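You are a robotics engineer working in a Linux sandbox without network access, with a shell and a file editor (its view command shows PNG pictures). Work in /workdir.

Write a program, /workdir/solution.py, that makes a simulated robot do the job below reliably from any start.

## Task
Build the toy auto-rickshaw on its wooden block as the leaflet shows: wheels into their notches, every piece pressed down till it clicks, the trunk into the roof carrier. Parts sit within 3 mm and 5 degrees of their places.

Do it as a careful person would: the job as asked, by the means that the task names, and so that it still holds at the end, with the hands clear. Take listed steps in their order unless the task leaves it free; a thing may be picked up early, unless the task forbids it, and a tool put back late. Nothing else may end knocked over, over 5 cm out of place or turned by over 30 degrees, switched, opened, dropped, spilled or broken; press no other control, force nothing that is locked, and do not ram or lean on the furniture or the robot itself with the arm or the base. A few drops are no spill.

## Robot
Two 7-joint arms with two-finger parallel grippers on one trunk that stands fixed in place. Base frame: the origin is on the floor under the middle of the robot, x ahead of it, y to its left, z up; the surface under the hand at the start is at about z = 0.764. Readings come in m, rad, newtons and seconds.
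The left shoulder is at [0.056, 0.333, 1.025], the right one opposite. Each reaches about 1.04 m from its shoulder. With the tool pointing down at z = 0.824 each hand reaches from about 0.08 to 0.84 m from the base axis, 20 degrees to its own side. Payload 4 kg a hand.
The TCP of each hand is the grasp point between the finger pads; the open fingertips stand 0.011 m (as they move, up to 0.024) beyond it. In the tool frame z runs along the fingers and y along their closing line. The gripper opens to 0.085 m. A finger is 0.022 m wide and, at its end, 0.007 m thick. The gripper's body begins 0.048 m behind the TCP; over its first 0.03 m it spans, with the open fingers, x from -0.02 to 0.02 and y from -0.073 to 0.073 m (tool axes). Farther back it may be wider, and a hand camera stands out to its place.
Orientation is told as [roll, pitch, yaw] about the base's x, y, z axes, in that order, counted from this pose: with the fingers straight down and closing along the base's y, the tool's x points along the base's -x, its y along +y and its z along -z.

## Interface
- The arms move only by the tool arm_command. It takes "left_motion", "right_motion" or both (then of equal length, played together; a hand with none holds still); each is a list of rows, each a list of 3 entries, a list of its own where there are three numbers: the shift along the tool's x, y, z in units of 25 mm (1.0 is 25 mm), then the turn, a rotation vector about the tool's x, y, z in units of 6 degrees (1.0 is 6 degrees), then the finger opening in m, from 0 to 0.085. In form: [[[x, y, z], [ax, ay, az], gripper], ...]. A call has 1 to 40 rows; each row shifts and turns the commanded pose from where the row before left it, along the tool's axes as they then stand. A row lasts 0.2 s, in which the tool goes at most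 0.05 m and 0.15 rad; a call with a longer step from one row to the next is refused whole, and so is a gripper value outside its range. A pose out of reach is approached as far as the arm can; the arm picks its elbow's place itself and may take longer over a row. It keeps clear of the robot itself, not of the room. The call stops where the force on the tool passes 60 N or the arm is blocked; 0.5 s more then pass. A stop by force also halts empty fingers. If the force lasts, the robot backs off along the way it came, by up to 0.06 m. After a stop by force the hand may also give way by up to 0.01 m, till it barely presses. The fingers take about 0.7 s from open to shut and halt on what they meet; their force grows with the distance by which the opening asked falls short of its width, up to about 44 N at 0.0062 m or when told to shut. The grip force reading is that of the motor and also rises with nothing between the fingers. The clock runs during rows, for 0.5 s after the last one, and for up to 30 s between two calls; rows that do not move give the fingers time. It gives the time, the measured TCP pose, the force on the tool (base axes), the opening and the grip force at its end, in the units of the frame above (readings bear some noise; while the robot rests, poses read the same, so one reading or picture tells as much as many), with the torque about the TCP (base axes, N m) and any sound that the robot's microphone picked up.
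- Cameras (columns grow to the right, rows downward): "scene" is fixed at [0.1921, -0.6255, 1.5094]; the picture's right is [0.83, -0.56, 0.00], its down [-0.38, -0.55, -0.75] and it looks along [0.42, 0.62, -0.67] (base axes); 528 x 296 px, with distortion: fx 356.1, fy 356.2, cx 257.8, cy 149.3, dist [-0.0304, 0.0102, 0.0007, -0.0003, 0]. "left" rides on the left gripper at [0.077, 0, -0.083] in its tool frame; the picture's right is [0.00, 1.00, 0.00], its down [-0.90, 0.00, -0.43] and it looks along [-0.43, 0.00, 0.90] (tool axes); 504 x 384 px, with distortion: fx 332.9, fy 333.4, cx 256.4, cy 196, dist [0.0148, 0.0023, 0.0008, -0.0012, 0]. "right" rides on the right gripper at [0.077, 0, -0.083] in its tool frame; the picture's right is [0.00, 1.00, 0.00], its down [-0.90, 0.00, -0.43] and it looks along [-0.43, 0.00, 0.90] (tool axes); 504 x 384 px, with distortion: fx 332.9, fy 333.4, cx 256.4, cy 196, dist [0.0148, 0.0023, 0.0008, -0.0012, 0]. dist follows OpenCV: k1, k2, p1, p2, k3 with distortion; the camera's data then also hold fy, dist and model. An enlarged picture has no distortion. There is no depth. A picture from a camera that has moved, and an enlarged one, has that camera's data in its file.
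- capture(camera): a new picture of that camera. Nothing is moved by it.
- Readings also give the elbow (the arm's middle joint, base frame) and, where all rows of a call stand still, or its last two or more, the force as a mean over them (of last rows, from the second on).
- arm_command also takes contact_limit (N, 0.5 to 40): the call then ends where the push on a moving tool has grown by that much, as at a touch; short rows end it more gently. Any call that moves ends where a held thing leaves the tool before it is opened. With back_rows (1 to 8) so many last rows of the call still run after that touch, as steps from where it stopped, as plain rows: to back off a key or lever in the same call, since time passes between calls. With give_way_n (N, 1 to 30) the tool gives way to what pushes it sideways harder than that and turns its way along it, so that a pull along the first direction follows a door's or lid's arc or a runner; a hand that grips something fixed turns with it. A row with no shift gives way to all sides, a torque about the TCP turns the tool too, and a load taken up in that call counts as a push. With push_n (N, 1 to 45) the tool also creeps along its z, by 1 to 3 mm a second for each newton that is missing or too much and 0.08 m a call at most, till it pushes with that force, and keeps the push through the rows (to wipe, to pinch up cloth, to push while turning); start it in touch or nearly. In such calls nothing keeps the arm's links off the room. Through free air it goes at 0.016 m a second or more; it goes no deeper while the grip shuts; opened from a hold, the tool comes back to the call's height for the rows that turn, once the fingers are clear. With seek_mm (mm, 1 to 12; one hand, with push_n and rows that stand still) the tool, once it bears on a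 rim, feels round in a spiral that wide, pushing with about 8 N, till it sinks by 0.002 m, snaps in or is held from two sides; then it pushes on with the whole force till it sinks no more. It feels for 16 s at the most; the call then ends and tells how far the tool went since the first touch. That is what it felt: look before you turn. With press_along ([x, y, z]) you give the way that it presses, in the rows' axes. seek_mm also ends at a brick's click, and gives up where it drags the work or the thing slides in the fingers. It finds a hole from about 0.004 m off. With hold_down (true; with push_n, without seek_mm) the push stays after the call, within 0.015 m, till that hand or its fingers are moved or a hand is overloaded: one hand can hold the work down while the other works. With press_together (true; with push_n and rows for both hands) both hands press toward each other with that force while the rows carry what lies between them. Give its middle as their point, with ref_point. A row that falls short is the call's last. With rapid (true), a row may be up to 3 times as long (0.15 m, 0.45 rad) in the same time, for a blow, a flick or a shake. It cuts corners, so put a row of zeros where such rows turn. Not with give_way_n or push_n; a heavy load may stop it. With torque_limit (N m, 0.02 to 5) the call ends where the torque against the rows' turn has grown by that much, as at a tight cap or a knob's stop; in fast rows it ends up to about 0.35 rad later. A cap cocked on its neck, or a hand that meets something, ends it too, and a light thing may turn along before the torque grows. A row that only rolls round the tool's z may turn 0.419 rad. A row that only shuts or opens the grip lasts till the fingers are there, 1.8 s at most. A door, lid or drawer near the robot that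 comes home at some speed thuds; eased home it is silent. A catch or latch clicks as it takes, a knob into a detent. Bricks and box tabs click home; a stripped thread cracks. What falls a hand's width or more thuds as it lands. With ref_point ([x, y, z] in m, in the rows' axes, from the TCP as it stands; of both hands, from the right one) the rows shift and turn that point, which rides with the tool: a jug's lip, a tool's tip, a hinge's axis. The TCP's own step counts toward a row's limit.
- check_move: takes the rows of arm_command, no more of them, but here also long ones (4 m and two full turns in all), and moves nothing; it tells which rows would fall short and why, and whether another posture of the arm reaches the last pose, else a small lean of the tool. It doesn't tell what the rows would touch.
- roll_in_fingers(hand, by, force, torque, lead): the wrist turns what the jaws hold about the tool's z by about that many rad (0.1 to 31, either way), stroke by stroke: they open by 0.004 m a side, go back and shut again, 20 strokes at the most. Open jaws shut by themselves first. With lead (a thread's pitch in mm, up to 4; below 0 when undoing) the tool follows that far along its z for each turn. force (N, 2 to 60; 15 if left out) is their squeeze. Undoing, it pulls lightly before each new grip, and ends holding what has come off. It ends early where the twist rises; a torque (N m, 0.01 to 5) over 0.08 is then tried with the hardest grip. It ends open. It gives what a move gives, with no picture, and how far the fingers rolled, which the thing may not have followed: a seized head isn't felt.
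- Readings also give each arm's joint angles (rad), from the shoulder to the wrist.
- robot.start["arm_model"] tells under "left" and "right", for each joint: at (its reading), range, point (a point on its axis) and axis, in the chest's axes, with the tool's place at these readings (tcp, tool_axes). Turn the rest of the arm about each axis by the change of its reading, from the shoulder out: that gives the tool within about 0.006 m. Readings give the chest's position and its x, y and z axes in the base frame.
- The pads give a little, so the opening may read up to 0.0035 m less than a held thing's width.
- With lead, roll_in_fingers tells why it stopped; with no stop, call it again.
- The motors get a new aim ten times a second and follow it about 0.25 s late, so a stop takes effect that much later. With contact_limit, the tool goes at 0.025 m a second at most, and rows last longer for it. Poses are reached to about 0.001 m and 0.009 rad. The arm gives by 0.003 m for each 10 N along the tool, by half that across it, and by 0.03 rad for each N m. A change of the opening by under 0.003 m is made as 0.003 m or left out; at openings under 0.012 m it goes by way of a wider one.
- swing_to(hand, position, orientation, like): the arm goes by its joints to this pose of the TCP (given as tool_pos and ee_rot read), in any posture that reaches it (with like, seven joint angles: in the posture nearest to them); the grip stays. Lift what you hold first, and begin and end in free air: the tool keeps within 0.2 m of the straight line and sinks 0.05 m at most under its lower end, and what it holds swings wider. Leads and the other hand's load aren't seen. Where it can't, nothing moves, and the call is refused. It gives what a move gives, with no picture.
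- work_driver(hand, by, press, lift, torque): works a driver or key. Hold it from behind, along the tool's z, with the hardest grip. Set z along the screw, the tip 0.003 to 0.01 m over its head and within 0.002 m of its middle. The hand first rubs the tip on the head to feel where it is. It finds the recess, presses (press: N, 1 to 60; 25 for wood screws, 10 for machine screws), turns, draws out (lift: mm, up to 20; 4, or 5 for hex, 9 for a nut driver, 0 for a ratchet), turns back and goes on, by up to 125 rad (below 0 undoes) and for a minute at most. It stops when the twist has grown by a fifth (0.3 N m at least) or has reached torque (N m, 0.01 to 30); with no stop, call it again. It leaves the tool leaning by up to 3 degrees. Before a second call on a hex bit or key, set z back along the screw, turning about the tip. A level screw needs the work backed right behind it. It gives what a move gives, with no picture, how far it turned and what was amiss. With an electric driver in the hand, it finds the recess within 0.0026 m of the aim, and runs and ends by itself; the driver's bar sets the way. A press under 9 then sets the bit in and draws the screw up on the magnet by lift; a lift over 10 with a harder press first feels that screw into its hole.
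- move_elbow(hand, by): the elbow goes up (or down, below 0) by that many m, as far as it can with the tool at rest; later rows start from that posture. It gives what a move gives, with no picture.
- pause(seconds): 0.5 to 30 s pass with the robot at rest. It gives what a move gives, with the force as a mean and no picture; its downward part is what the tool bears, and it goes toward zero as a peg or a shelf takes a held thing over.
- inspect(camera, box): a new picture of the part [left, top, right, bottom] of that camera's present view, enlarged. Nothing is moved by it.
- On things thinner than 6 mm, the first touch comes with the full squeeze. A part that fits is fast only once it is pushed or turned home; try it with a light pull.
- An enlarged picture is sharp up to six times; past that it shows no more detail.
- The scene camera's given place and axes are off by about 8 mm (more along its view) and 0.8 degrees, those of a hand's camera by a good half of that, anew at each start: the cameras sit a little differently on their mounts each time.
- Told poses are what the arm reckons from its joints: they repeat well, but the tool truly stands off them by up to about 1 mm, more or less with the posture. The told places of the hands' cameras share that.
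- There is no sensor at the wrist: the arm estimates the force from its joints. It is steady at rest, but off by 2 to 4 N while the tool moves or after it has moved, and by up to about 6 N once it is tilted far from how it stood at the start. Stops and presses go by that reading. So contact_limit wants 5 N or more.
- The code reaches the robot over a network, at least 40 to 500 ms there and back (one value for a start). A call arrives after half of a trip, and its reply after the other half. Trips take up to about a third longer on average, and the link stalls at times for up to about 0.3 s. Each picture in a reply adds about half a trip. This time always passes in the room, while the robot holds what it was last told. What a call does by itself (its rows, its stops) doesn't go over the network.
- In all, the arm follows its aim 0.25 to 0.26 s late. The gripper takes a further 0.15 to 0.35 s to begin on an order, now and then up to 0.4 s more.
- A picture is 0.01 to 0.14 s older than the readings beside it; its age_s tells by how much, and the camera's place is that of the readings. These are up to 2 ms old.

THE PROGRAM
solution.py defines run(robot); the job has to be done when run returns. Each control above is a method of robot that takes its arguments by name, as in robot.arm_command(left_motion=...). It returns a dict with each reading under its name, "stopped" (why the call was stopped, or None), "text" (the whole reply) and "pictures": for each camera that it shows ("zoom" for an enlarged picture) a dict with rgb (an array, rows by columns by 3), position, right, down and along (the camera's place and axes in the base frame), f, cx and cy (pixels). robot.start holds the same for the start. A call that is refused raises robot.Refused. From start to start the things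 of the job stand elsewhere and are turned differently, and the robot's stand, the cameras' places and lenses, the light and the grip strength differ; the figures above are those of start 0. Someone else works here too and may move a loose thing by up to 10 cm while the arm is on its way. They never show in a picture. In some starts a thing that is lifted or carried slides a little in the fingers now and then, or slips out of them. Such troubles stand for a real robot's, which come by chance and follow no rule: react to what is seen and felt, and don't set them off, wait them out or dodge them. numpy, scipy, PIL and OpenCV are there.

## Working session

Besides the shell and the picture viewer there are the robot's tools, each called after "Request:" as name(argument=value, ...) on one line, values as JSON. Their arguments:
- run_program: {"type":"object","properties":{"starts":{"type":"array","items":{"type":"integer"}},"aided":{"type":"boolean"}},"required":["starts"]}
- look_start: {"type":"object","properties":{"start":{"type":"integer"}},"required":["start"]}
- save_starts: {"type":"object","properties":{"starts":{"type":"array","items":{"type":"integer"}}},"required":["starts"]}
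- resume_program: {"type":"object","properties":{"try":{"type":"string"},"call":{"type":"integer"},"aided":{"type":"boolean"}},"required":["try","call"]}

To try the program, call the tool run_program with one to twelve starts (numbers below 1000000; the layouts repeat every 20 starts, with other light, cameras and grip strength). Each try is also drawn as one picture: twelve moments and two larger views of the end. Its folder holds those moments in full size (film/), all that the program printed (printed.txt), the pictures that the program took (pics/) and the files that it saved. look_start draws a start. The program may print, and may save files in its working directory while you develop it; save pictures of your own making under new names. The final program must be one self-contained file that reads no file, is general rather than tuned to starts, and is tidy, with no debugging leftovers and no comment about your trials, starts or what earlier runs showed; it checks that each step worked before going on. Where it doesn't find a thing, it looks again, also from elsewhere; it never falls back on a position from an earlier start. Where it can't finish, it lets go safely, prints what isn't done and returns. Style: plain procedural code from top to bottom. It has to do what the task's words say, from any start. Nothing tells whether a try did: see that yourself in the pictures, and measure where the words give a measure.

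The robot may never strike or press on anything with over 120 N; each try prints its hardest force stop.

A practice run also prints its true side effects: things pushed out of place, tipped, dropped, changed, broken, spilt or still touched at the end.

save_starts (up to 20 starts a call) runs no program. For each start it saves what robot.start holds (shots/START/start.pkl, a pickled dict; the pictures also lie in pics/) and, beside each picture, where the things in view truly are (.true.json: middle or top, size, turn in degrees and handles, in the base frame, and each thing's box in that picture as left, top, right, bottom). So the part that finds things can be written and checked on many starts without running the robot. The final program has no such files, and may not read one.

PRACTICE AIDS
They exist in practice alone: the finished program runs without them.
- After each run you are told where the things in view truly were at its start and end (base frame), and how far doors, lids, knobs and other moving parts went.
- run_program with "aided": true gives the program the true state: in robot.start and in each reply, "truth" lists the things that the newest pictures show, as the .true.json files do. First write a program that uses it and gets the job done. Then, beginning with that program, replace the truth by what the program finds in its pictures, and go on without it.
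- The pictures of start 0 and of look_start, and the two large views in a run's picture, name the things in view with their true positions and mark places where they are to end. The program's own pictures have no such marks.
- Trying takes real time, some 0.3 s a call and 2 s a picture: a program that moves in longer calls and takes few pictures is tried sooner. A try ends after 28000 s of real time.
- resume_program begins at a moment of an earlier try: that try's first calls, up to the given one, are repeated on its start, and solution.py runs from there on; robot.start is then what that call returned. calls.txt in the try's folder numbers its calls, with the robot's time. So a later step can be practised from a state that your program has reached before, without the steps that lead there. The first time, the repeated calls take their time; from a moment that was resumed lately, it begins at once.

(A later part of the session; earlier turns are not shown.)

```bash
cd /workdir; cat src/0_head.py src/a_geo.py src/b_models.py
```

```text
"""Builds the toy auto-rickshaw on its wooden block, piece by piece in the leaflet's order.

Every piece is known by a small model of convex solids. The hand cameras find the pieces by fitting these models to
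their pictures; a planner chooses hand and grasp, if need be with a stop on the board for a new grip; each piece is
pushed home till it clicks and is then checked by sight.
"""

import functools
import itertools

import cv2
import numpy as np
from scipy.ndimage import gaussian_filter
from scipy.optimize import least_squares
from scipy.spatial import ConvexHull, cKDTree
from scipy.spatial.transform import Rotation

# ---------------------------------------------------------------- rigid motions

EX, EY, EZ = np.eye(3)
MM = 0.001


def unit(v):
    return v / np.maximum(np.linalg.norm(v, axis=-1, keepdims=True), 1e-12)


def rotation(vector):
    return Rotation.from_rotvec(vector).as_matrix()


def rotation_vector(R):
    return Rotation.from_matrix(R).as_rotvec()


def about(axis, degrees):
    return rotation(np.multiply.outer(np.radians(degrees), axis))


def turn_between(a, b):
    """Rotation vector of the shortest turn that takes direction a to direction b."""
    axis = np.cross(a, b)
    sine = np.linalg.norm(axis)
    if sine < 1e-9:
        axis = np.cross(a, EX if abs(a[0]) < 0.9 else EY)
    return unit(axis) * np.arctan2(sine, a @ b)


def rigid(R=np.eye(3), p=(0, 0, 0)):
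    T = np.eye(4)
    T[:3, :3], T[:3, 3] = R, p
    return T


def offset(x, y, z):
    """A shift given in millimetres."""
    return rigid(p=np.array([x, y, z]) * MM)


def inverse(T):
    return rigid(T[:3, :3].T, -T[:3, :3].T @ T[:3, 3])


def carry(T, points):
    return points @ T[:3, :3].T + T[:3, 3]


def shifted(T, vector):
    return rigid(T[:3, :3], T[:3, 3] + vector)


def nudged(T, step, pivot):
    """T shifted by step[:3] and turned by step[3:] about the pivot."""
    R = rotation(step[3:])
    return rigid(R, pivot + step[:3] - R @ pivot) @ T


def angle_between(A, B):
    return np.degrees(np.arccos(np.clip((np.trace(A[:3, :3].T @ B[:3, :3]) - 1) / 2, -1, 1)))


def distance_between(A, B):
    return np.linalg.norm(A[:3, 3] - B[:3, 3])


def sphere_points(count):
    k = np.arange(count) + 0.5
    z, a = 1 - 2 * k / count, k * np.pi * (3 - np.sqrt(5))
    return np.stack([np.sqrt(1 - z * z) * np.cos(a), np.sqrt(1 - z * z) * np.sin(a), z], 1)


# ---------------------------------------------------------------- shapes made of convex solids (given in mm)

COLOURS = ["green", "black", "red", "yellow", "blue", "white", "grey", "tan", "chrome", "wood", "walnut", "paper"]


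def solid(points, colour, radius=0.0):
    """The convex hull of the points, grown by a radius that rounds its edges."""
    points = np.array(points, float) * MM
    hull = ConvexHull(points)
    planes, face = np.unique(np.round(hull.equations, 7) + 0.0, axis=0, return_inverse=True)
    edges = []
    for i, corners in enumerate(hull.simplices):
        for k, j in enumerate(hull.neighbors[i]):
            a, b = planes[face[i], :3], planes[face[j], :3]
            if i < j and a @ b < 0.99999:
                edges.append([*points[np.delete(corners, k)], a, b])
    return dict(planes=planes, edges=np.array(edges), corners=points[hull.vertices], colour=COLOURS.index(colour),
                radius=radius * MM, facets=points[hull.simplices], facet_normals=hull.equations[:, :3])


def moved(body, shift):
    """The solid, shifted by a vector in metres."""
    planes = body["planes"] - np.outer(body["planes"][:, :3] @ shift, [0, 0, 0, 1])
    return dict(body, planes=planes, edges=body["edges"] + np.outer([1, 1, 0, 0], shift), corners=body["corners"] + shift,
                facets=body["facets"] + shift)


def span(extent):
    """A (from, to) pair stays as it is; a single number is a width about zero."""
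    return (-extent / 2, extent / 2) if np.isscalar(extent) else tuple(sorted(extent))


def box(x, y, z, colour, radius=0.0):
    sides = [(low + radius, high - radius) for low, high in map(span, (x, y, z))]
    return solid(list(itertools.product(*sides)), colour, radius)


def prism(outline, y, colour):
    """An outline in x and z, drawn out along y."""
    return solid([(x, side, z) for x, z in outline for side in span(y)], colour)


def turned(axis, profile, colour, centre=(0, 0, 0), sides=24):
    """A solid of revolution; the profile lists (place on the axis, radius)."""
    a = np.arange(sides) * 2 * np.pi / sides
    grow = 2 / (1 + np.cos(np.pi / sides))
    rings = [np.stack([np.full(sides, h), grow * r * np.cos(a), grow * r * np.sin(a)], 1) for h, r in profile]
    return solid(np.roll(np.vstack(rings), axis, 1) + centre, colour)


def peg(x, y, colour):
    """The peg with a chamfered tip under a part's origin."""
    return solid([(i * (x / 2 - c), j * (y / 2 - c), z) for z, c in ((0, 0), (-6.1, 0), (-7.3, 1.2))
                  for i in (-1, 1) for j in (-1, 1)], colour)


def mouth(centre, x, y, axis=2):
    """The rim of a rectangular opening in a face whose outward normal is +axis."""
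    u, v, n = np.roll(np.eye(3), 2 - axis, 1)
    c = np.array(centre) * MM
    return [[c + (s * a * p - b * q) * MM / 2, c + (s * a * p + b * q) * MM / 2, n, -s * a]
            for a, p, b, q in ((u, x, v, y), (v, y, u, x)) for s in (-1, 1)]


def depth_outside(shape, points):
    """For each point and solid: how far the point lies outside the solid's planes (below 0: inside)."""
    planes = shape["planes"]
    return np.maximum.reduceat(points @ planes[:, :3].T + planes[:, 3], shape["first"], axis=-1)


def build_shape(solids, rims=(), pitch=2.0):
    """Joins solids into a shape with sample points on its outer edges and on its skin."""
    planes = [s["planes"] - [0, 0, 0, s["radius"]] for s in solids]
    shape = dict(planes=np.vstack(planes), first=np.cumsum([0] + [len(p) for p in planes[:-1]]),
                 radii=np.array([s["radius"] for s in solids]), colours=np.array([s["colour"] for s in solids]))
    shape["plane_radii"] = np.repeat(shape["radii"], [len(p) for p in planes])
    shape["outlines"] = [np.unique(np.vstack([s["corners"] + s["radius"] * d for d in (EX, EY, EZ, -EX, -EY, -EZ)]), axis=0)
                         for s in solids]
    corners = np.vstack(shape["outlines"])
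    shape["hull"] = corners[ConvexHull(corners).vertices]
    shape["bounds"] = np.array([corners.min(0), corners.max(0)])
    shape["middle"] = shape["bounds"].mean(0)
    shape["reach"] = np.linalg.norm(corners - shape["middle"], axis=1).max()

    rows = []
    groups = [(s["edges"], s["radius"], s["colour"], 0) for s in solids] + [(rims, 0.0, solids[0]["colour"], 1)]
    for edges, radius, colour, is_rim in groups:
        for a, b, n1, n2 in edges:
            length = np.linalg.norm(b - a)
            count = max(1, int(length / (pitch * MM)))
            if length > 1.4 * MM:
                rows += [[*(a + (b - a) * (k + 0.5) / count), *((b - a) / length), *n1, *n2, radius, colour, is_rim]
                         for k in range(count)]
    rows = np.array(rows)
    p, along, n1, n2 = np.split(rows[:, :12], 4, axis=1)
    radius, colour, is_rim = rows[:, 12], rows[:, 13].astype(int), rows[:, 14] > 0
    outer = p + unit(n1 + n2) * radius[:, None]
    keep = depth_outside(shape, outer).min(1) > -0.1 * MM - 0.3 * radius
    shape["probes"] = np.vstack([corners, outer[keep & ~is_rim]])
    covered = np.ones(len(p), bool)
    for n, other in ((n1, n2), (n2, n1)):
        beyond = unit(other - n * (other * n).sum(1, keepdims=True)) * 0.4 * MM
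        under = depth_outside(shape, p + beyond - n * 0.1 * MM) < 0
        open_above = depth_outside(shape, p + beyond + n * 0.1 * MM).min(1) > 0
        seam = (under & (shape["colours"] == colour[:, None])).any(1) & open_above & ((n * other).sum(1) < 0.9)
        keep &= ~seam | (radius > 0)
        covered &= depth_outside(shape, p - beyond + n * 0.1 * MM).min(1) < 0
    keep = (keep & (~covered | (radius > 0))) | is_rim
    shape["edge"] = dict(p=p[keep], along=along[keep], n1=n1[keep], n2=n2[keep], radius=radius[keep],
                         colour=colour[keep], rim=is_rim[keep], sharp=(n1 * n2).sum(1)[keep] < 0.85)

    random = np.random.default_rng(0)
    skin = []
    for s in solids:
        a, b, c = s["facets"].transpose(1, 0, 2)
        area = np.linalg.norm(np.cross(b - a, c - a), axis=1) / 2
        pick = random.choice(len(area), int(area.sum() / (pitch * MM) ** 2) + 1, p=area / area.sum())
        w = random.dirichlet(np.ones(3), len(pick))
        n = s["facet_normals"][pick]
        skin.append(np.c_[(s["facets"][pick] * w[:, :, None]).sum(1) + n * s["radius"], n, np.full(len(n), s["colour"])])
    skin = random.permutation(np.vstack(skin))
    skin = skin[depth_outside(shape, skin[:, :3] + skin[:, 3:6] * 0.2 * MM).min(1) > 0]
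    shape["skin"] = dict(p=skin[:, :3], n=skin[:, 3:6], colour=skin[:, 6].astype(int), lot=random.random(len(skin)),
                         area=(pitch * MM) ** 2)
    return shape


def hidden(shape, eye, points, shrink=0.25 * MM):
    """Which of the points the shape hides from the eye (all in the shape's own axes)."""
    normals = shape["planes"][:, :3].astype(np.float32)
    at_eye = (normals @ eye + shape["planes"][:, 3] + shrink + 0.45 * shape["plane_radii"]).astype(np.float32)
    slope = (points - eye).astype(np.float32) @ normals.T
    slope[slope == 0] = 1e-12
    t = -at_eye / slope
    enter = np.maximum.reduceat(np.where(slope < 0, t, 0), shape["first"], axis=1)
    leave = np.minimum.reduceat(np.where(slope > 0, t, 1), shape["first"], axis=1)
    return (enter < leave).any(1)


def visible_edges(shape, eye):
    """The edge samples seen from the eye: points, directions, outward normals, colours, outline flags."""
    e = shape["edge"]
    sight = eye - e["p"]
    front1, front2 = (e["n1"] * sight).sum(1) > 0, (e["n2"] * sight).sum(1) > 0
    outline = (front1 != front2) & ~e["rim"]
    use = np.flatnonzero(np.where(e["rim"], front1, outline | (front1 & front2 & e["sharp"])))
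    mean = unit(e["n1"][use] + e["n2"][use])
    out = unit(np.cross(e["along"][use], sight[use]))
    out *= np.where((out * mean).sum(1, keepdims=True) < 0, -1, 1)
    p = e["p"][use] + np.where(outline[use, None], out, mean) * e["radius"][use, None]
    seen = ~hidden(shape, eye, p)
    use = use[seen]
    return dict(p=p[seen], along=e["along"][use], out=out[seen], colour=e["colour"][use], outline=outline[use],
                soft=~outline[use] & (e["radius"][use] > 1.2 * MM))


def visible_skin(shape, eye, count):
    """Skin samples spread evenly over what the eye sees of the shape, their colours and the area seen."""
    s = shape["skin"]
    facing = np.flatnonzero((unit(eye - s["p"]) * s["n"]).sum(1) > s["lot"])
    tried = facing[:2 * count]
    use = tried[~hidden(shape, eye, s["p"][tried])]
    return s["p"][use[:count]], s["colour"][use[:count]], len(facing) * len(use) / max(len(tried), 1) * s["area"]


def clearance(shape, T, others, limit):
    """The least gap between the shape and the other (shape, pose) things, looked at up to the limit only."""
    gap = limit
    middle = carry(T, shape["middle"])
    for other, U in others:
        local = (middle - U[:3, 3]) @ U[:3, :3]
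        if np.linalg.norm(local - np.clip(local, *other["bounds"])) > shape["reach"] + limit:
            continue
        between = inverse(U) @ T
        for body, points in ((other, carry(between, shape["probes"])),
                             (shape, carry(inverse(between), other["probes"]))):
            near = ((points > body["bounds"][0] - limit) & (points < body["bounds"][1] + limit)).all(1)
            if near.any():
                gap = min(gap, depth_outside(body, points[near]).min())
    return gap
# ---------------------------------------------------------------- the kit
# Vehicle axes: x forward, z up, origin in the mouth of the frame's main socket. A piece's origin is its peg's root.

def pair(make):
    return [make(-1), make(1)]


def frame_model():
    solids = [box((-50, 55), 72, (-16, 0), "grey"), box((-125.3, -117.3), 54, (-16, 0), "grey"),
              box((55, 77), 40, (-16, 0), "grey")]
    for back, notch, front, inner, outer in ((-125.3, -85.3, -50, 27, 36), (77, 105.2, 118.2, 9, 18)):
        for y in ((inner, outer), (-inner, -outer)):
            solids.append(box((back, front), y, (-16, -8), "grey"))
            solids += [prism([(end, -8), (end, 0), (notch + s * 5.2, 0), (notch + s * 3.8, -2), (notch + s * 3.8, -8)],
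                             y, "grey") for end, s in ((back, -1), (front, 1))]
    return solids, mouth((0, 0, 0), 40.8, 24.8) + mouth((66, 0, 0), 10.8, 22.8)


def tyre(y):
    return [turned(1, [(y - 7.5, 22), (y - 4.5, 24.9), (y + 4.5, 24.9), (y + 7.5, 22)], "black", sides=28),
            turned(1, [(y - 7.8, 15), (y + 7.8, 15)], "yellow", sides=20)]


def axle_model():
    return tyre(-45.5) + tyre(45.5) + [turned(1, [(-45, 3.5), (45, 3.5)], "chrome", sides=12)], []


def wheel_model():
    return tyre(0) + [turned(1, [(-17, 3.5), (17, 3.5)], "chrome", sides=12)], []


def floor_model():
    sockets = [(-115, 0, 10.6, 40.6), (-76, 0, 24.6, 30.6), (7, 0, 16.6, 22.6), (30, 0, 8.6, 8.6),
               (46.5, 0, 9.6, 40.6), (-8, 48, 60.6, 4.6), (-8, -48, 60.6, 4.6)]
    return ([box((-55, 55), 110, (0, 9), "green"), box((-125, -55), 74, (0, 9), "green"),
             box((-17, -9), 55.6, (6, 43.2), "green", 1.9), peg(40, 24, "green")],
            [rim for x, y, length, width in sockets for rim in mouth((x, y, 9), length, width)])


def mudguard_model():
    cheek = [(8, 0), (43.4, 0), (57.6, 19.7), (57.6, 21), (46, 25), (8, 25)]
    return ([box((-11, 46), 35.7, (25, 35), "green"), box((-11, 8), 35.7, (0, 25), "green"), peg(10, 22, "green"),
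             prism([(46, 35), (59, 30.5), (66.4, 19.6), (64.2, 17.8), (46, 25)], 35.7, "green"),
             *pair(lambda s: prism(cheek, (s * 17.85, s * 13.85), "green"))], mouth((30, 0, 35), 10.6, 10.6))


def headlamp_model():
    return [turned(0, [(-11.1, 5.9), (-4.1, 10.8), (8.2, 10.8)], "chrome", (0, 0, 13.9)),
            turned(0, [(8.2, 10), (10.6, 7.6), (12, 2)], "yellow", (0, 0, 13.9)),
            box(14, 14, (0, 6), "grey", 0.6), peg(10, 10, "chrome")], []


def driver_seat_model():
    return [box(24, 33.8, (0, 24), "tan", 4), peg(16, 22, "tan")], []


def passenger_seat_model():
    return [box((-22.8, 18.8), 67.4, (0, 21.7), "red", 3.6), box((-22.8, -12.2), 67.4, (17, 55.7), "red", 3.6),
            peg(24, 30, "red")], []


def handlebar_model():
    return [box(10.2, 10.8, (0, 51), "black", 0.6), turned(1, [(-17, 4.1), (17, 4.1)], "black", (0, 0, 53), 16),
            peg(8, 8, "black"), *pair(lambda s: turned(1, [(s * 17, 5.1), (s * 33, 5.1)], "red", (0, 0, 53), 16))], []


def shell_model():
    return ([box(20, 109.8, (51, 89.2), "black"), box(20, 109.8, (17, 51), "green"), box(20, 73, (0, 17), "green"),
             peg(10, 40, "green"), box((-10.6, -9), 60.5, (60, 80), "white"), box((-10.6, -9), 106, (42, 47), "yellow"),
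             *pair(lambda s: box((-11, -9), (s * 36, s * 50), (24, 32), "red")),
             *pair(lambda s: box((10, 56.4), (s * 50.4, s * 54.7), (17, 51), "green")),
             *pair(lambda s: prism([(10, 51), (42.4, 51), (27, 88.8), (10, 88.8)], (s * 50.4, s * 54.7), "black"))],
            mouth((0, 0, 89.2), 10.6, 36.8))


def cowl_model():
    return ([box(17, 83.9, (40, 49), "green"), box(17, 83.9, (0, 42.5), "green", 2.2), peg(9, 40, "green"),
             box((7, 8.9), 80, (32.5, 38), "yellow"),
             *pair(lambda s: box((7, 9), (s * 28, s * 38), (20, 28), "yellow"))], mouth((0, 0, 49), 4.6, 48.6))


def windscreen_model():
    return [box(6, 82, (0, 5.8), "black"), box(6, 82, (35, 39.8), "black"), peg(4, 48, "black"),
            *pair(lambda s: box(6, (s * 35, s * 41), (5.8, 35), "black"))], []


def door_model():
    return [box(85.7, 5, (0, 80.8), "green"), peg(60, 4, "green"), box(85, 5.8, (21.8, 26.8), "yellow")], []


def canopy_model():
    visor = [(152, 11.6), (166.6, 8.9), (175.3, 0.4), (173.9, -2.3), (152, 4.6)]
    return [box((-13.6, 153), 114, (0, 11.6), "black", 0.4), prism(visor, 109.6, "black"), peg(10, 36, "black"),
            box((106, 115.6), 43.7, (8, 32.5), "yellow", 2.6)], mouth((48.4, 0, 11.6), 24.6, 20.6)


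def carrier_model():
    return [box(68, 54, (0, 3.8), "white"), peg(24, 20, "white"),
            *pair(lambda s: box((s * 28, s * 34), 54, (3.8, 13.3), "white")),
            *pair(lambda s: box(56, (s * 20, s * 27), (3.8, 13.3), "white"))], []


def trunk_model():
    return [box(54, 37.6, (0.3, 25.7), "blue", 1.6),
            *pair(lambda s: box((s * 13.7, s * 16.3), 38.4, (0, 26), "yellow", 1))], []


BOARD_TOP, TRAY_TOP, TABLE_TOP = -33, -25, -41


def board_model():
    fittings = [((-410, -155), (-109.5, 196.5), TRAY_TOP), ((160, 400), (-109.5, 196.5), TRAY_TOP),
                ((105, 160), (97, 153), TRAY_TOP), ((-88, -81.5), (88, 201), -28), ((-49, -42.5), (88, 201), -28),
                ((2.5, 9.5), (124.5, 168), -28), ((41, 48), (124.5, 168), -28), ((7.5, 43), (127.5, 136.5), -20.7),
                ((7.5, 43), (154, 165), -20.7), ((-57.7, 62.2), 87.5, -17), ((-125.4, -114.5), 69, -17),
                ((-135.6, -125.5), 59, -11), *pair(lambda s: ((-50, 62.2), (s * 36.3, s * 43.8), -11)),
                *pair(lambda s: ((56, 62.2), (s * 21, s * 36.3), -11))]
    return [box((-424, 415), (-119, 210), (TABLE_TOP, BOARD_TOP), "wood"),
            *[box(x, y, (BOARD_TOP, top), "walnut") for x, y, top in fittings]], []


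def leaflet_model():
    """The sheet as if it lay flat, its lower edge along x."""
    cells = [mouth((x, y, 0), 101.6, 88.4) for x in (-152.4, -50.8, 50.8, 152.4) for y in (51.2, 139.6, 228)]
    return [box(423, (-1, 299), (-4, 0), "paper")], [rim for cell in cells for rim in cell]


HALF_TURN = [np.eye(4), rigid(about(EZ, 180))]
ROLLING = [rigid(about(EZ, flip) @ about(EY, spin)) for flip in (0, 180) for spin in range(0, 360, 15)]


def piece(model, place, pocket, pinches, twins=(np.eye(4),), clicks=True):
    """place and pocket: where the origin goes and where the board keeps it. twins: turns that leave it the same.

    A pinch is (closing axis, x range, y range, z range): a box whose two faces across that axis the pads may hold."""
    return dict(model=model, place=offset(*place), pocket=offset(*pocket), pinches=pinches, twins=twins, clicks=clicks)


DOOR_PINCHES = [(1, 85, 5, (0, 81)), (2, (32, 43), 5, (0, 81)), (2, (-43, -32), 5, (0, 81))]
KIT = {
    "rear axle": piece(axle_model, (-85.3, 0, -4.5), (-65.3, 145, -8),
                       [(0, 7, 60, 2), (1, 34, (38, 53), 34), (0, 50, (41, 50), 2)], ROLLING, False),
    "front wheel": piece(wheel_model, (105.2, 0, -4.5), (25, 145, -8),
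                         [(1, 20, 15.4, (6, 21)), (0, 50, 9, 2)], ROLLING, False),
    "floor": piece(floor_model, (0, 0, 0), (-240, -50, TRAY_TOP),
                   [(0, (-17, -9), 52, (9, 41)), (1, (-16, -10), 55.6, (9, 41)), (1, (-125, -55), 74, (0, 9)),
                    (1, 40, 24, (-6, 0)), (2, 110, 110, (0, 9))]),
    "mudguard": piece(mudguard_model, (66, 0, 0), (-193, 145, TRAY_TOP),
                      [(1, (-11, 46), 35.7, (0, 35)), (2, (8, 43), 35.7, (0, 35)), (2, 8, 20, (-7.3, 35))]),
    "headlamp": piece(headlamp_model, (96, 0, 35), (-185, 65, TRAY_TOP),
                      [(1, (-4, 8), 21.6, (13, 15)), (0, (-11.1, 12), 6, (11, 17)), (1, 13, 14, (0, 4))]),
    "driver seat": piece(driver_seat_model, (7, 0, 9), (-295, 65, TRAY_TOP),
                         [(0, 24, 26, (4, 20)), (1, 16, 33.8, (4, 20)), (2, 14, 20, (-7.3, 24))], HALF_TURN),
    "passenger seat": piece(passenger_seat_model, (-76, 0, 9), (-375, 65, TRAY_TOP),
                            [(0, (-22.8, -12.2), 60, (23, 52)), (1, (-19, 15), 67.4, (4, 18)),
                             (1, (-19, -16), 67.4, (18, 52)), (0, (-22.8, 18.8), 60, (4, 18)),
                             *pair(lambda s: (2, (-10, 15), (s * 16, s * 30), (0, 21.7)))]),
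    "handlebar": piece(handlebar_model, (30, 0, 9), (-240, 65, TRAY_TOP),
                       [(0, 10.2, 10, (0, 54)), (1, 9, 10.8, (0, 47)), (1, 7, 66, (50, 56))], HALF_TURN),
    "rear shell": piece(shell_model, (-115, 0, 9), (341, 125, TRAY_TOP),
                        [(0, (-10.3, 10), 100, (17, 89)), (0, 20, 73, (0, 17)), (1, 20, 73, (0, 17)),
                         *pair(lambda s: (1, (12, 56), (s * 50.4, s * 54.7), (17, 51))),
                         *pair(lambda s: (2, (12, 26), (s * 50.4, s * 54.7), (17, 88.8)))]),
    "cowl": piece(cowl_model, (46.5, 0, 9), (280, 125, TRAY_TOP),
                  [(0, (-8.5, 8.7), 82, (2, 49)), (2, 8, 38, (-7.3, 49)),
                   *pair(lambda s: (2, 14, (s * 22, s * 41), (0, 49)))]),
    "windscreen": piece(windscreen_model, (46.5, 0, 58), (230, 125, TRAY_TOP),
                        [(0, 6, 82, (35, 39.8)), (2, 3, 46, (-7.3, 39.8)),
                         *pair(lambda s: (0, 6, (s * 35, s * 41), (0, 39.8)))], HALF_TURN),
    "right door": piece(door_model, (-8, -48, 9), (-355, 130, TRAY_TOP), DOOR_PINCHES, HALF_TURN),
    "left door": piece(door_model, (-8, 48, 9), (-355, 170, TRAY_TOP), DOOR_PINCHES, HALF_TURN),
    "canopy": piece(canopy_model, (-115, 0, 98.2), (196.5, -50, TRAY_TOP),
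                    [(0, (106, 115.6), 38, (12, 30)), (1, (108, 113.6), 43.7, (12, 30)), (0, 10, 36, (-6, 0)),
                     (2, (-13, 152), 114, (0, 11.6))]),
    "roof carrier": piece(carrier_model, (-66.6, 0, 109.8), (130, 125, TRAY_TOP),
                          [(1, 68, 54, (0, 13.3)), (0, 68, 54, (0, 13.3))], HALF_TURN),
    "trunk": piece(trunk_model, (-66.6, 0, 113.6), (375, 45, TRAY_TOP),
                   [(1, 50, 37.8, (2, 24)), (0, 54, 34, (2, 24)), (2, 50, 34, (0, 26))], HALF_TURN, False),
}


@functools.cache
def shape_of(model, pitch=2.0):
    return build_shape(*model(), pitch=pitch)


@functools.cache
def vehicle_shape(names):
    """The frame with the named pieces on it, as one shape."""
    solids, rims = frame_model()
    for name in names:
        shift, (bodies, openings) = KIT[name]["place"][:3, 3], KIT[name]["model"]()
        solids += [moved(body, shift) for body in bodies]
        rims += [[a + shift, b + shift, *normals] for a, b, *normals in openings]
    return build_shape(solids, rims)


# ---------------------------------------------------------------- the gripper (tool axes)

PAD_WIDTH, PAD_LENGTH, WIDEST = 22, 37.5, 85


def fingertip(opening):
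    """How far the fingertips stand beyond the TCP; they swing forward as they shut (mm)."""
    return np.sqrt(57.5 ** 2 - (opening / 2 - 5.7) ** 2) - 33


def open_pads_model():
    tip = fingertip(WIDEST)
    outline = [(s * (7.4 + 3.6 * np.cos(a)), tip - 3.6 + 3.6 * np.sin(a)) for s in (-1, 1) for a in np.radians([0, 30, 60, 90])]
    outline += pair(lambda s: (s * PAD_WIDTH / 2, tip - PAD_LENGTH))
    return [*pair(lambda s: prism(outline, (s * 42.7, s * 44.5), "black")),
            *pair(lambda s: prism(outline, (s * 44.5, s * 49.7), "grey"))], []


@functools.cache
def finger_shape(opening):
    y, tip = opening / 2, fingertip(opening)

    def link(outline, width, s):
        return solid([(x, s * out, z) for out, z in outline for x in span(width)], "black")

    solids = []
    for s in (-1, 1):
        solids += [box(PAD_WIDTH, (s * y, s * (y + 7)), (tip - PAD_LENGTH, tip), "black"),
                   box(15, (s * (y + 7), s * (y + 13.5)), (tip - PAD_LENGTH, tip - 6), "black"),
                   link([(y, tip - 37.5), (y + 14, tip - 35), (y + 31, tip - 38), (y + 33, tip - 56), (y - 3, tip - 56)],
                        28, s),
                   link([(y - 3, tip - 54), (y + 33, tip - 54), (67, -62), (69, -93), (6, -93), (6, -70)], 39, s)]
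    return build_shape(solids, pitch=3.0)


def wrist_model():
    palm = [(x, s * y, z) for x in (-17, 17) for s in (-1, 1) for y, z in ((20, -45), (42, -76), (42, -95))]
    return [solid(palm, "black"), turned(2, [(-78, 22), (-95, 39), (-150, 39)], "black", sides=8),
            turned(2, [(-150, 48), (-350, 48)], "black", sides=8), box((-54, -30), 54, (-122, -82), "black"),
            prism([(30, -125), (30, -100), (58, -84), (80, -74), (98, -104), (76, -118)], 34, "black")], []


def hand_shapes(opening):
    return finger_shape(round(opening)), shape_of(wrist_model, 8.0)
```

```bash
cd /workdir; cat src/c_edge.py src/d_arm.py src/e_cam.py
```

```text
# ---------------------------------------------------------------- fitting a shape's edges to pictures

def make_view(picture, camera=None):
    """A picture with its camera's pose, as brightness and two colour differences on a log scale."""
    r, g, b = cv2.split(np.log(cv2.GaussianBlur(picture["rgb"].astype(np.float32), (0, 0), 0.7) + 14))
    return dict(T=camera, f=picture["f"], c=np.array([picture["cx"], picture["cy"]]), rgb=picture["rgb"],
                size=np.array(r.shape[::-1]), image=cv2.merge([(r + g + b) / 3, 1.5 * (r - g), 1.2 * ((r + g) / 2 - b)]))


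def project(view, points):
    q = (points - view["T"][:3, 3]) @ view["T"][:3, :3]
    depth = np.maximum(q[..., 2], 0.01)
    return view["c"] + view["f"] * q[..., :2] / depth[..., None], depth


def sample(image, pixels):
    flat = pixels.reshape(len(pixels), -1, 2).astype(np.float32)
    return cv2.remap(image, flat, None, cv2.INTER_LINEAR, borderMode=cv2.BORDER_REPLICATE).reshape(
        pixels.shape[:-1] + image.shape[2:])


def silhouette(view, things):
    """A mask of the pixels that the (shape, pose) things cover."""
    mask = np.zeros(view["size"][::-1], np.uint8)
    for shape, T in things:
        for corners in shape["outlines"]:
            pixels, depth = project(view, carry(T, corners))
            if depth.min() > 0.01:
                cv2.fillConvexPoly(mask, cv2.convexHull(np.round(pixels).astype(np.int32)), 1)
    return mask


def in_sight(view, points, blockers):
    """Which points lie in the picture and behind none of the (shape, pose) blockers."""
    pixels, depth = project(view, points)
    seen = ((pixels > 3) & (pixels < view["size"] - 4)).all(1) & (depth > 0.03)
    eye = view["T"][:3, 3]
    for shape, T in [*blockers, *view.get("blockers", ())]:
        if not seen.any():
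            break
        middle, sight = carry(T, shape["middle"]) - eye, points - eye
        reach = np.clip(sight @ middle / (sight * sight).sum(1), 0, 1)
        near = np.flatnonzero(seen & (np.linalg.norm(sight * reach[:, None] - middle, axis=1) < shape["reach"]))
        if len(near):
            back = inverse(T)
            seen[near] = ~hidden(shape, carry(back, eye), carry(back, points[near]), shape.get("shrink", 0.4 * MM))
    return seen


def edges_in_view(shape, T, view, blockers, most=500):
    edges = visible_edges(shape, carry(inverse(T), view["T"][:3, 3]))
    use = np.flatnonzero(in_sight(view, carry(T, edges["p"]), blockers)) if len(edges["p"]) else np.zeros(0, int)
    use = use[np.linspace(0, len(use) - 1, min(most, len(use))).astype(int)]
    return {key: value[use] for key, value in edges.items()}


def measure_edges(edges, T, view, window):
    """Looks across each edge sample for the picture's edge, up to window metres off.

    Gives the samples in the world, the directions across them, the distances found and their strengths."""
    points = carry(T, edges["p"])
    pixels, depth = project(view, points)
    scale = view["f"] / depth
    along = project(view, points + edges["along"] @ T[:3, :3].T * MM)[0] - pixels
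    length = np.linalg.norm(along, axis=1) / (scale * MM)
    along = unit(along)
    across = along[:, ::-1] * [1, -1]
    outward = project(view, points + edges["out"] @ T[:3, :3].T * MM)[0] - pixels
    across *= np.where((across * outward).sum(1, keepdims=True) < 0, -1, 1)

    reach = max(3.0, window * np.median(scale))
    stride = max(1.0, reach / 14)
    half = int(np.ceil(reach / stride)) + 1
    steps = np.arange(-half - 1, half + 2) * stride
    spread = np.array([-1, -0.5, 0, 0.5, 1]) * max(1.2, 0.7 * MM * np.median(scale))
    grid = pixels[:, None, None] + steps[:, None, None] * across[:, None, None] + spread[:, None] * along[:, None, None]
    profile = sample(view["image"], grid).mean(2)
    slope = np.linalg.norm(profile[:, 2:] - profile[:, :-2], axis=2)
    middle, before, after = slope[:, 1:-1], slope[:, :-2], slope[:, 2:]
    merit = middle / (middle + 0.12) * ((middle >= before) & (middle >= after))
    best = (merit * np.exp(-0.5 * (steps[2:-2] / (0.6 * reach)) ** 2)).argmax(1)
    rows = np.arange(len(points))
    m, b, a = middle[rows, best], before[rows, best], after[rows, best]
    found = steps[2:-2][best] + stride * np.clip((a - b) / np.maximum(2 * (2 * m - a - b), 1e-6), -0.5, 0.5)
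    strength = np.clip(m / 0.10 - 0.25, 0, 1) * (merit[rows, best] > 0) * np.clip(length * 2 - 0.3, 0, 1)

    ray = (pixels - view["c"]) / view["f"]
    normal = np.c_[across, -(across * ray).sum(1)] @ view["T"][:3, :3].T
    return points, normal, found / scale, strength * np.where(edges["soft"], 0.15, 1.0), scale


def refine_pose(shape, T, views, blockers=(), windows=(4, 4, 3, 2, 1.5, 1, 1), stiffness=None):
    """Moves the shape till its edges lie on the pictures' edges. A stiffness matrix ties it to where it began."""
    start = T
    for k, window in enumerate(windows):
        if k % 2 == 0:
            seen = [(view, edges_in_view(shape, T, view, blockers)) for view in views]
            seen = [(view, edges) for view, edges in seen if len(edges["p"]) > 5]
        if not seen:
            break
        found = [measure_edges(edges, T, view, window * MM) for view, edges in seen]
        points, normal, gap, strength, scale = map(np.concatenate, zip(*found))
        pivot = carry(T, shape["middle"])
        J = np.c_[normal, np.cross(points - pivot, normal)]
        tolerance = np.maximum(0.25 * window * MM, 0.5 / scale)
        damping = np.diag([1.0] * 3 + [shape["reach"] ** 2] * 3) * 0.3 / np.median(tolerance) ** 2
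        drift = np.r_[pivot - carry(start, shape["middle"]), rotation_vector(T[:3, :3] @ start[:3, :3].T)]
        tie = np.zeros((6, 6)) if stiffness is None else stiffness
        step = np.zeros(6)
        for softness in (2.0, 1.4, 1.0):
            weight = strength / ((softness * tolerance) ** 2 + (gap - J @ step) ** 2) ** 2 * (softness * tolerance) ** 2
            step = np.linalg.solve(J.T @ (J * weight[:, None]) + damping + tie, J.T @ (gap * weight) - tie @ drift)
        T = nudged(T, step, pivot)
    return T
# ---------------------------------------------------------------- the arms

HANDS = ("left", "right")
SIDE = {"left": 1, "right": -1}
JOINT_SIGNS = {"left": np.array([-1, 1, 1, 1, 1, 1, 1]), "right": np.array([1, 1, -1, 1, -1, 1, -1])}
JOINT_LIMITS = np.array([3.054, 2.199, 3.054, 2.53, 3.054, 2.042, 3.054])
UPPER_ARM, FOREARM, WRIST_TO_TCP = 0.4208, 0.3143, 0.3095
POINTING_DOWN = np.diag([-1.0, 1.0, -1.0])


def shoulder(hand):
    return np.array([0.06, 0.33 * SIDE[hand], 1.025])


def hinge(axis, angle):
    """Rotation matrices about the y (1) or z (2) axis."""
    R = np.zeros(np.shape(angle) + (3, 3))
    i, j = (axis + 1) % 3, (axis + 2) % 3
    R[..., axis, axis] = 1
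    R[..., i, i] = R[..., j, j] = np.cos(angle)
    R[..., j, i] = np.sin(angle)
    R[..., i, j] = -R[..., j, i]
    return R


def tool_at(hand, joints):
    a = joints * JOINT_SIGNS[hand]
    upper = hinge(2, a[0]) @ hinge(1, a[1])
    fore = upper @ hinge(2, a[2]) @ hinge(1, a[3])
    R = fore @ hinge(2, a[4]) @ hinge(1, a[5]) @ hinge(2, a[6] + np.pi)
    return rigid(R, shoulder(hand) + UPPER_ARM * upper[:, 2] + FOREARM * fore[:, 2] + WRIST_TO_TCP * R[:, 2])


def postures(hand, tools):
    """For each tool pose the easiest elbow-up joint angles and their strain, which is infinite out of reach."""
    tools = np.reshape(tools, (-1, 4, 4))
    wrist = tools[:, :3, 3] - WRIST_TO_TCP * tools[:, :3, 2] - shoulder(hand)
    distance = np.linalg.norm(wrist, axis=1)
    slack = UPPER_ARM + FOREARM - distance
    axis = unit(wrist)
    along = np.minimum((UPPER_ARM ** 2 - FOREARM ** 2 + distance ** 2) / (2 * distance), UPPER_ARM - 1e-4)
    up = unit(EZ - axis * axis[:, 2:])
    swivel = np.radians(np.arange(-45, 46, 15))
    out = np.cos(swivel)[:, None] * up[:, None] + np.sin(swivel)[:, None] * np.cross(axis, up)[:, None]
    elbow = (along[:, None] * axis)[:, None] + np.sqrt(UPPER_ARM ** 2 - along ** 2)[:, None, None] * out

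    def angles_of(v):
        return np.arctan2(v[..., 1], v[..., 0]), np.arctan2(np.hypot(v[..., 0], v[..., 1]), v[..., 2])

    a1, a2 = angles_of(elbow)
    R = hinge(2, a1) @ hinge(1, a2)
    a3, a4 = angles_of(np.einsum("nsji,nsj->nsi", R, wrist[:, None] - elbow))
    rest = (R @ hinge(2, a3) @ hinge(1, a4)).swapaxes(2, 3) @ tools[:, None, :3, :3]
    a5, a6 = angles_of(rest[..., 2])
    joints = np.stack([a1, a2, a3, a4, a5, a6, np.arctan2(-rest[..., 2, 1], rest[..., 2, 0])], -1) * JOINT_SIGNS[hand]
    margin = np.minimum((JOINT_LIMITS - np.abs(joints)).min(2), a6)
    strain = np.where(margin > 0.15, 1.5 * swivel ** 2 + 10 * np.maximum(0, 0.5 - margin) ** 2, np.inf)
    strain += np.where(slack > 0.008, (np.maximum(0, 0.04 - slack) / 0.03) ** 2, np.inf)[:, None]
    best = strain.argmin(1)
    return joints[np.arange(len(tools)), best], strain.min(1)


def take_reading(job, reply):
    for hand in HANDS:
        arm = job[hand]
        R = Rotation.from_euler("xyz", reply[hand + "_ee_rot"]).as_matrix() @ POINTING_DOWN
        arm["reading"] = arm["tool"] = rigid(R, reply[hand + "_tool_pos"])
        arm["joints"] = np.array(reply[hand + "_joint angles"])
        arm["force"] = np.array(reply[hand + "_wrist_force"])
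        arm["width"] = np.clip(reply[hand + "_gripper_width"] / MM, 0, WIDEST)
    job["clicks"] += "heard: snap" in reply.get("text", "")
    return reply


def rows_along(poses, opening, stride):
    """arm_command rows from the first pose through the others, in steps no longer than the stride."""
    rows = []
    for A, B in zip(poses, poses[1:]):
        step = inverse(A) @ B
        shift, turn = step[:3, 3], rotation_vector(step[:3, :3])
        count = max(1, int(np.ceil(max(np.linalg.norm(shift) / stride, np.linalg.norm(turn) / 0.145))))
        for k in range(count):
            rows.append([(rotation(turn * k / count).T @ shift / count / 0.025).tolist(),
                         (np.degrees(turn) / count / 6).tolist(), opening * MM])
    return rows


def move(job, hand, poses, stride=0.045, rest=0, **options):
    """Takes the tool from where it is through the poses; gives None or why it stopped."""
    arm = job[hand]
    rows = rows_along([arm["tool"], *poses], arm["opening"], stride)
    rows += [[[0, 0, 0], [0, 0, 0], arm["opening"] * MM]] * rest
    for first in range(0, len(rows), 40):
        reply = take_reading(job, job["robot"].arm_command(**{hand + "_motion": rows[first:first + 40]}, **options))
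        if reply["stopped"]:
            return reply["stopped"]
    return None


def set_opening(job, hand, opening):
    if job[hand]["opening"] != opening:
        job[hand]["opening"] = opening
        move(job, hand, [], rest=1)


def still_held(arm):
    return max(0.8, arm["held_width"] - 4.5) < arm["width"] < arm["held_width"] + 3


def hand_clearance(tool, opening, things, limit, load=None):
    """The least gap between the things and a hand, with the (shape, pose in the tool) that it carries."""
    gap = min(clearance(shape, tool, things, limit) for shape in hand_shapes(opening))
    return gap if load is None else min(gap, clearance(load[0], tool @ load[1], things, limit))


def joint_path(hand, start, joints, goal):
    """Tool poses, a row apart, on the way that the joints take from a posture to that of the goal."""
    end = postures(hand, goal)[0][0]
    fine = [tool_at(hand, joints + (end - joints) * s) for s in np.linspace(0, 1, 41)]
    first, last = inverse(fine[0]) @ start, inverse(fine[-1]) @ goal
    steps = [max(np.linalg.norm(B[:3, 3] - A[:3, 3]) / 0.043, np.radians(angle_between(A, B)) / 0.135)
             for A, B in zip(fine, fine[1:])]
    progress = np.r_[0, np.cumsum(steps)]
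    path = []
    for s in np.interp(np.linspace(0, progress[-1], int(progress[-1]) + 2)[1:], progress, np.linspace(0, 1, 41)):
        turn = (1 - s) * rotation_vector(first[:3, :3]) + s * rotation_vector(last[:3, :3])
        blend = rigid(rotation(turn), (1 - s) * first[:3, 3] + s * last[:3, 3])
        path.append(tool_at(hand, joints + (end - joints) * s) @ blend)
    return path[:-1] + [goal]


def raised(hand, tool, height):
    """The tool lifted to the height and drawn in toward the shoulder as far as reach demands."""
    inward = unit((shoulder(hand) - tool[:3, 3]) * [1, 1, 0])
    options = [shifted(tool, EZ * max(0, height - tool[2, 3]) + inward * d) for d in np.arange(0, 0.21, 0.02)]
    usable = np.flatnonzero(postures(hand, options)[1] < np.inf)
    return options[usable[0]] if len(usable) else tool


def between(A, B, stride):
    """Poses from A (left out) to B on a straight line."""
    count = max(1, int(np.ceil(np.linalg.norm(B[:3, 3] - A[:3, 3]) / stride)))
    turn = rotation_vector(B[:3, :3] @ A[:3, :3].T)
    return [rigid(rotation(turn * s) @ A[:3, :3], A[:3, 3] + s * (B[:3, 3] - A[:3, 3]))
            for s in np.arange(1, count + 1) / count]


def find_path(job, hand, goal):
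    """The lowest way to the goal that keeps hand and load well clear of everything, or None."""
    arm, things = job[hand], obstacles(job)
    load = (job["shapes"][arm["holds"]], arm["grip"]) if arm["holds"] else None
    start = arm["tool"]
    unseen = [(things[0][0], shifted(things[0][1], EZ * 0.04))]

    def gap_at(tool, limit, more=()):
        return hand_clearance(tool, max(arm["opening"], arm["width"]), [*things, *more], limit, load)

    least = min(gap_at(start, 0.01), gap_at(goal, 0.01)) - MM
    for height in np.r_[0, job["table"] + np.arange(0.12, 0.45, 0.04)]:
        top, over = raised(hand, start, height), raised(hand, goal, height)
        rise = [top] if np.linalg.norm(top - start) > 1e-9 else []
        sink = [goal] if np.linalg.norm(over - goal) > 1e-9 else []
        joints = arm["joints"] + np.subtract(*postures(hand, [top, start])[0])
        sweep = joint_path(hand, top, joints, over)
        away = [min(distance_between(T, start), distance_between(T, goal)) for T in sweep]
        if (all(gap_at(T, 0.03, unseen * bool(d > 0.02)) > min(0.025, least + 0.3 * d) for T, d in zip(sweep, away))
                and all(gap_at(T, 0.01) > min(least, 0.006)
                        for T in between(start, top, 0.015) + between(over, goal, 0.015))):
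            return rise + sweep + sink
    return None


def travel(job, hand, goal, rest=1):
    """Takes the hand through free air to the goal; tells whether it got there."""
    other = HANDS[1 - HANDS.index(hand)]
    if not job[other]["parked"]:
        park(job, other)
    job[hand]["parked"] = False
    for _ in range(3):
        path = find_path(job, hand, goal)
        if path is None:
            return False
        move(job, hand, path, rest=rest)
        if job[hand]["holds"] and not still_held(job[hand]):
            return False
        if distance_between(job[hand]["tool"], goal) < 0.005 and angle_between(job[hand]["tool"], goal) < 2:
            return True
    return False


def park(job, hand):
    """Puts the hand up at its own side, out of the way of the other."""
    options = [rigid(about(EZ, yaw) @ POINTING_DOWN, (0.36, 0.44 * SIDE[hand], job["table"] + 0.33))
               for yaw in range(0, 360, 30)]
    joints, strain = postures(hand, options)
    path = find_path(job, hand, options[np.argmin(strain + 0.1 * np.abs(joints[:, 6] - 0.6 * job[hand]["joints"][6]))])
    job[hand]["parked"] = path is not None and move(job, hand, path) is None
# ---------------------------------------------------------------- the hand cameras

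CAMERA_PLACE = np.array([0.077, 0, -0.083])


def camera_pose(picture):
    axes = Rotation.from_matrix(np.array([picture["right"], picture["down"], picture["along"]]).T)
    return rigid(axes.as_matrix(), picture["position"])


def steady_tool(arm, told):
    """The tool's pose as the camera's told pose gives it, which is steadier than the reading."""
    return shifted(told, -arm["told_offset"]) @ inverse(arm["told_mount"])


def place_view(arm, view):
    tool = steady_tool(arm, view["told"])
    view["T"] = tool @ arm["mount"]
    view["blockers"] = [(dict(finger_shape(round(view["width"])), shrink=-1.0 * MM), tool)]
    view["free"] = cv2.erode(1 - silhouette(view, view["blockers"]), np.ones((7, 7)))


def take_picture(job, hand, points=None, margin=0.01):
    """A picture of the camera's whole view, or enlarged to show the points with a margin round them."""
    arm = job[hand]
    lens = arm["lens"]
    corners = np.array([[0, 0], lens["size"]])
    if points is not None:
        pixels, depth = project(dict(lens, T=arm["tool"] @ arm["mount"]), points)
        low, high = np.clip([pixels.min(0), pixels.max(0)], *corners)
        share = ((high - low + 2 * margin * lens["f"] / depth.mean()) / lens["size"]).max()
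        half = lens["size"] * np.clip(share, 1 / 6, 1) / 2
        middle = np.clip((low + high) / 2, half, lens["size"] - half)
        corners = np.array([middle - half, middle + half])
    return enlarge(job, hand, corners)


def enlarge(job, hand, corners):
    arm = job[hand]
    picture = job["robot"].inspect(camera=hand, box=np.round(corners).astype(int).ravel().tolist())["pictures"]["zoom"]
    told = camera_pose(picture)
    arm["pairs"].append((arm["reading"], told))
    view = dict(make_view(picture), hand=hand, told=told, width=arm["width"])
    arm["tool"] = steady_tool(arm, told)
    place_view(arm, view)
    return view


def match_told_poses(arm):
    """Finds how the camera's told pose follows from the tool's reading: by its mount and a fixed shift."""
    pairs = arm["pairs"]
    turn = Rotation.from_matrix([(inverse(tool) @ told)[:3, :3] for tool, told in pairs]).mean().as_matrix()
    arm["told_mount"] = rigid(turn, CAMERA_PLACE)
    arm["told_offset"] = np.mean([told[:3, 3] - carry(tool, CAMERA_PLACE) for tool, told in pairs], 0)


def viewpoints(job, hand, target, sight, distance):
    """Reachable tool poses that look at the target along the line of sight, with their postures and strains."""
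    mount = job[hand]["mount"]
    sight = unit(np.array(sight, float))
    aim = rotation(turn_between(mount[:3, :3] @ unit(np.array([0, -0.17, 1])), sight))
    tools = np.array([rigid(R, target - sight * distance - R @ mount[:3, 3])
                      for R in about(sight, np.arange(0, 360, 20)) @ aim])
    joints, strain = postures(hand, tools)
    strain += np.where(tools[:, 2, 2] < -0.55, 1 + tools[:, 2, 2], np.inf)
    return tools[strain < np.inf], joints[strain < np.inf], strain[strain < np.inf]


def go_to_viewpoint(job, hand, target, sight, distance):
    tools, joints, strain = viewpoints(job, hand, target, sight, distance)
    effort = strain + 0.25 * np.abs(joints[:, 6] - job[hand]["joints"][6])
    things = obstacles(job)
    for tool in tools[np.argsort(effort)][:6]:
        if hand_clearance(tool, job[hand]["opening"], things, 0.02) >= 0.02 and travel(job, hand, tool, rest=2):
            return True
    return False
```

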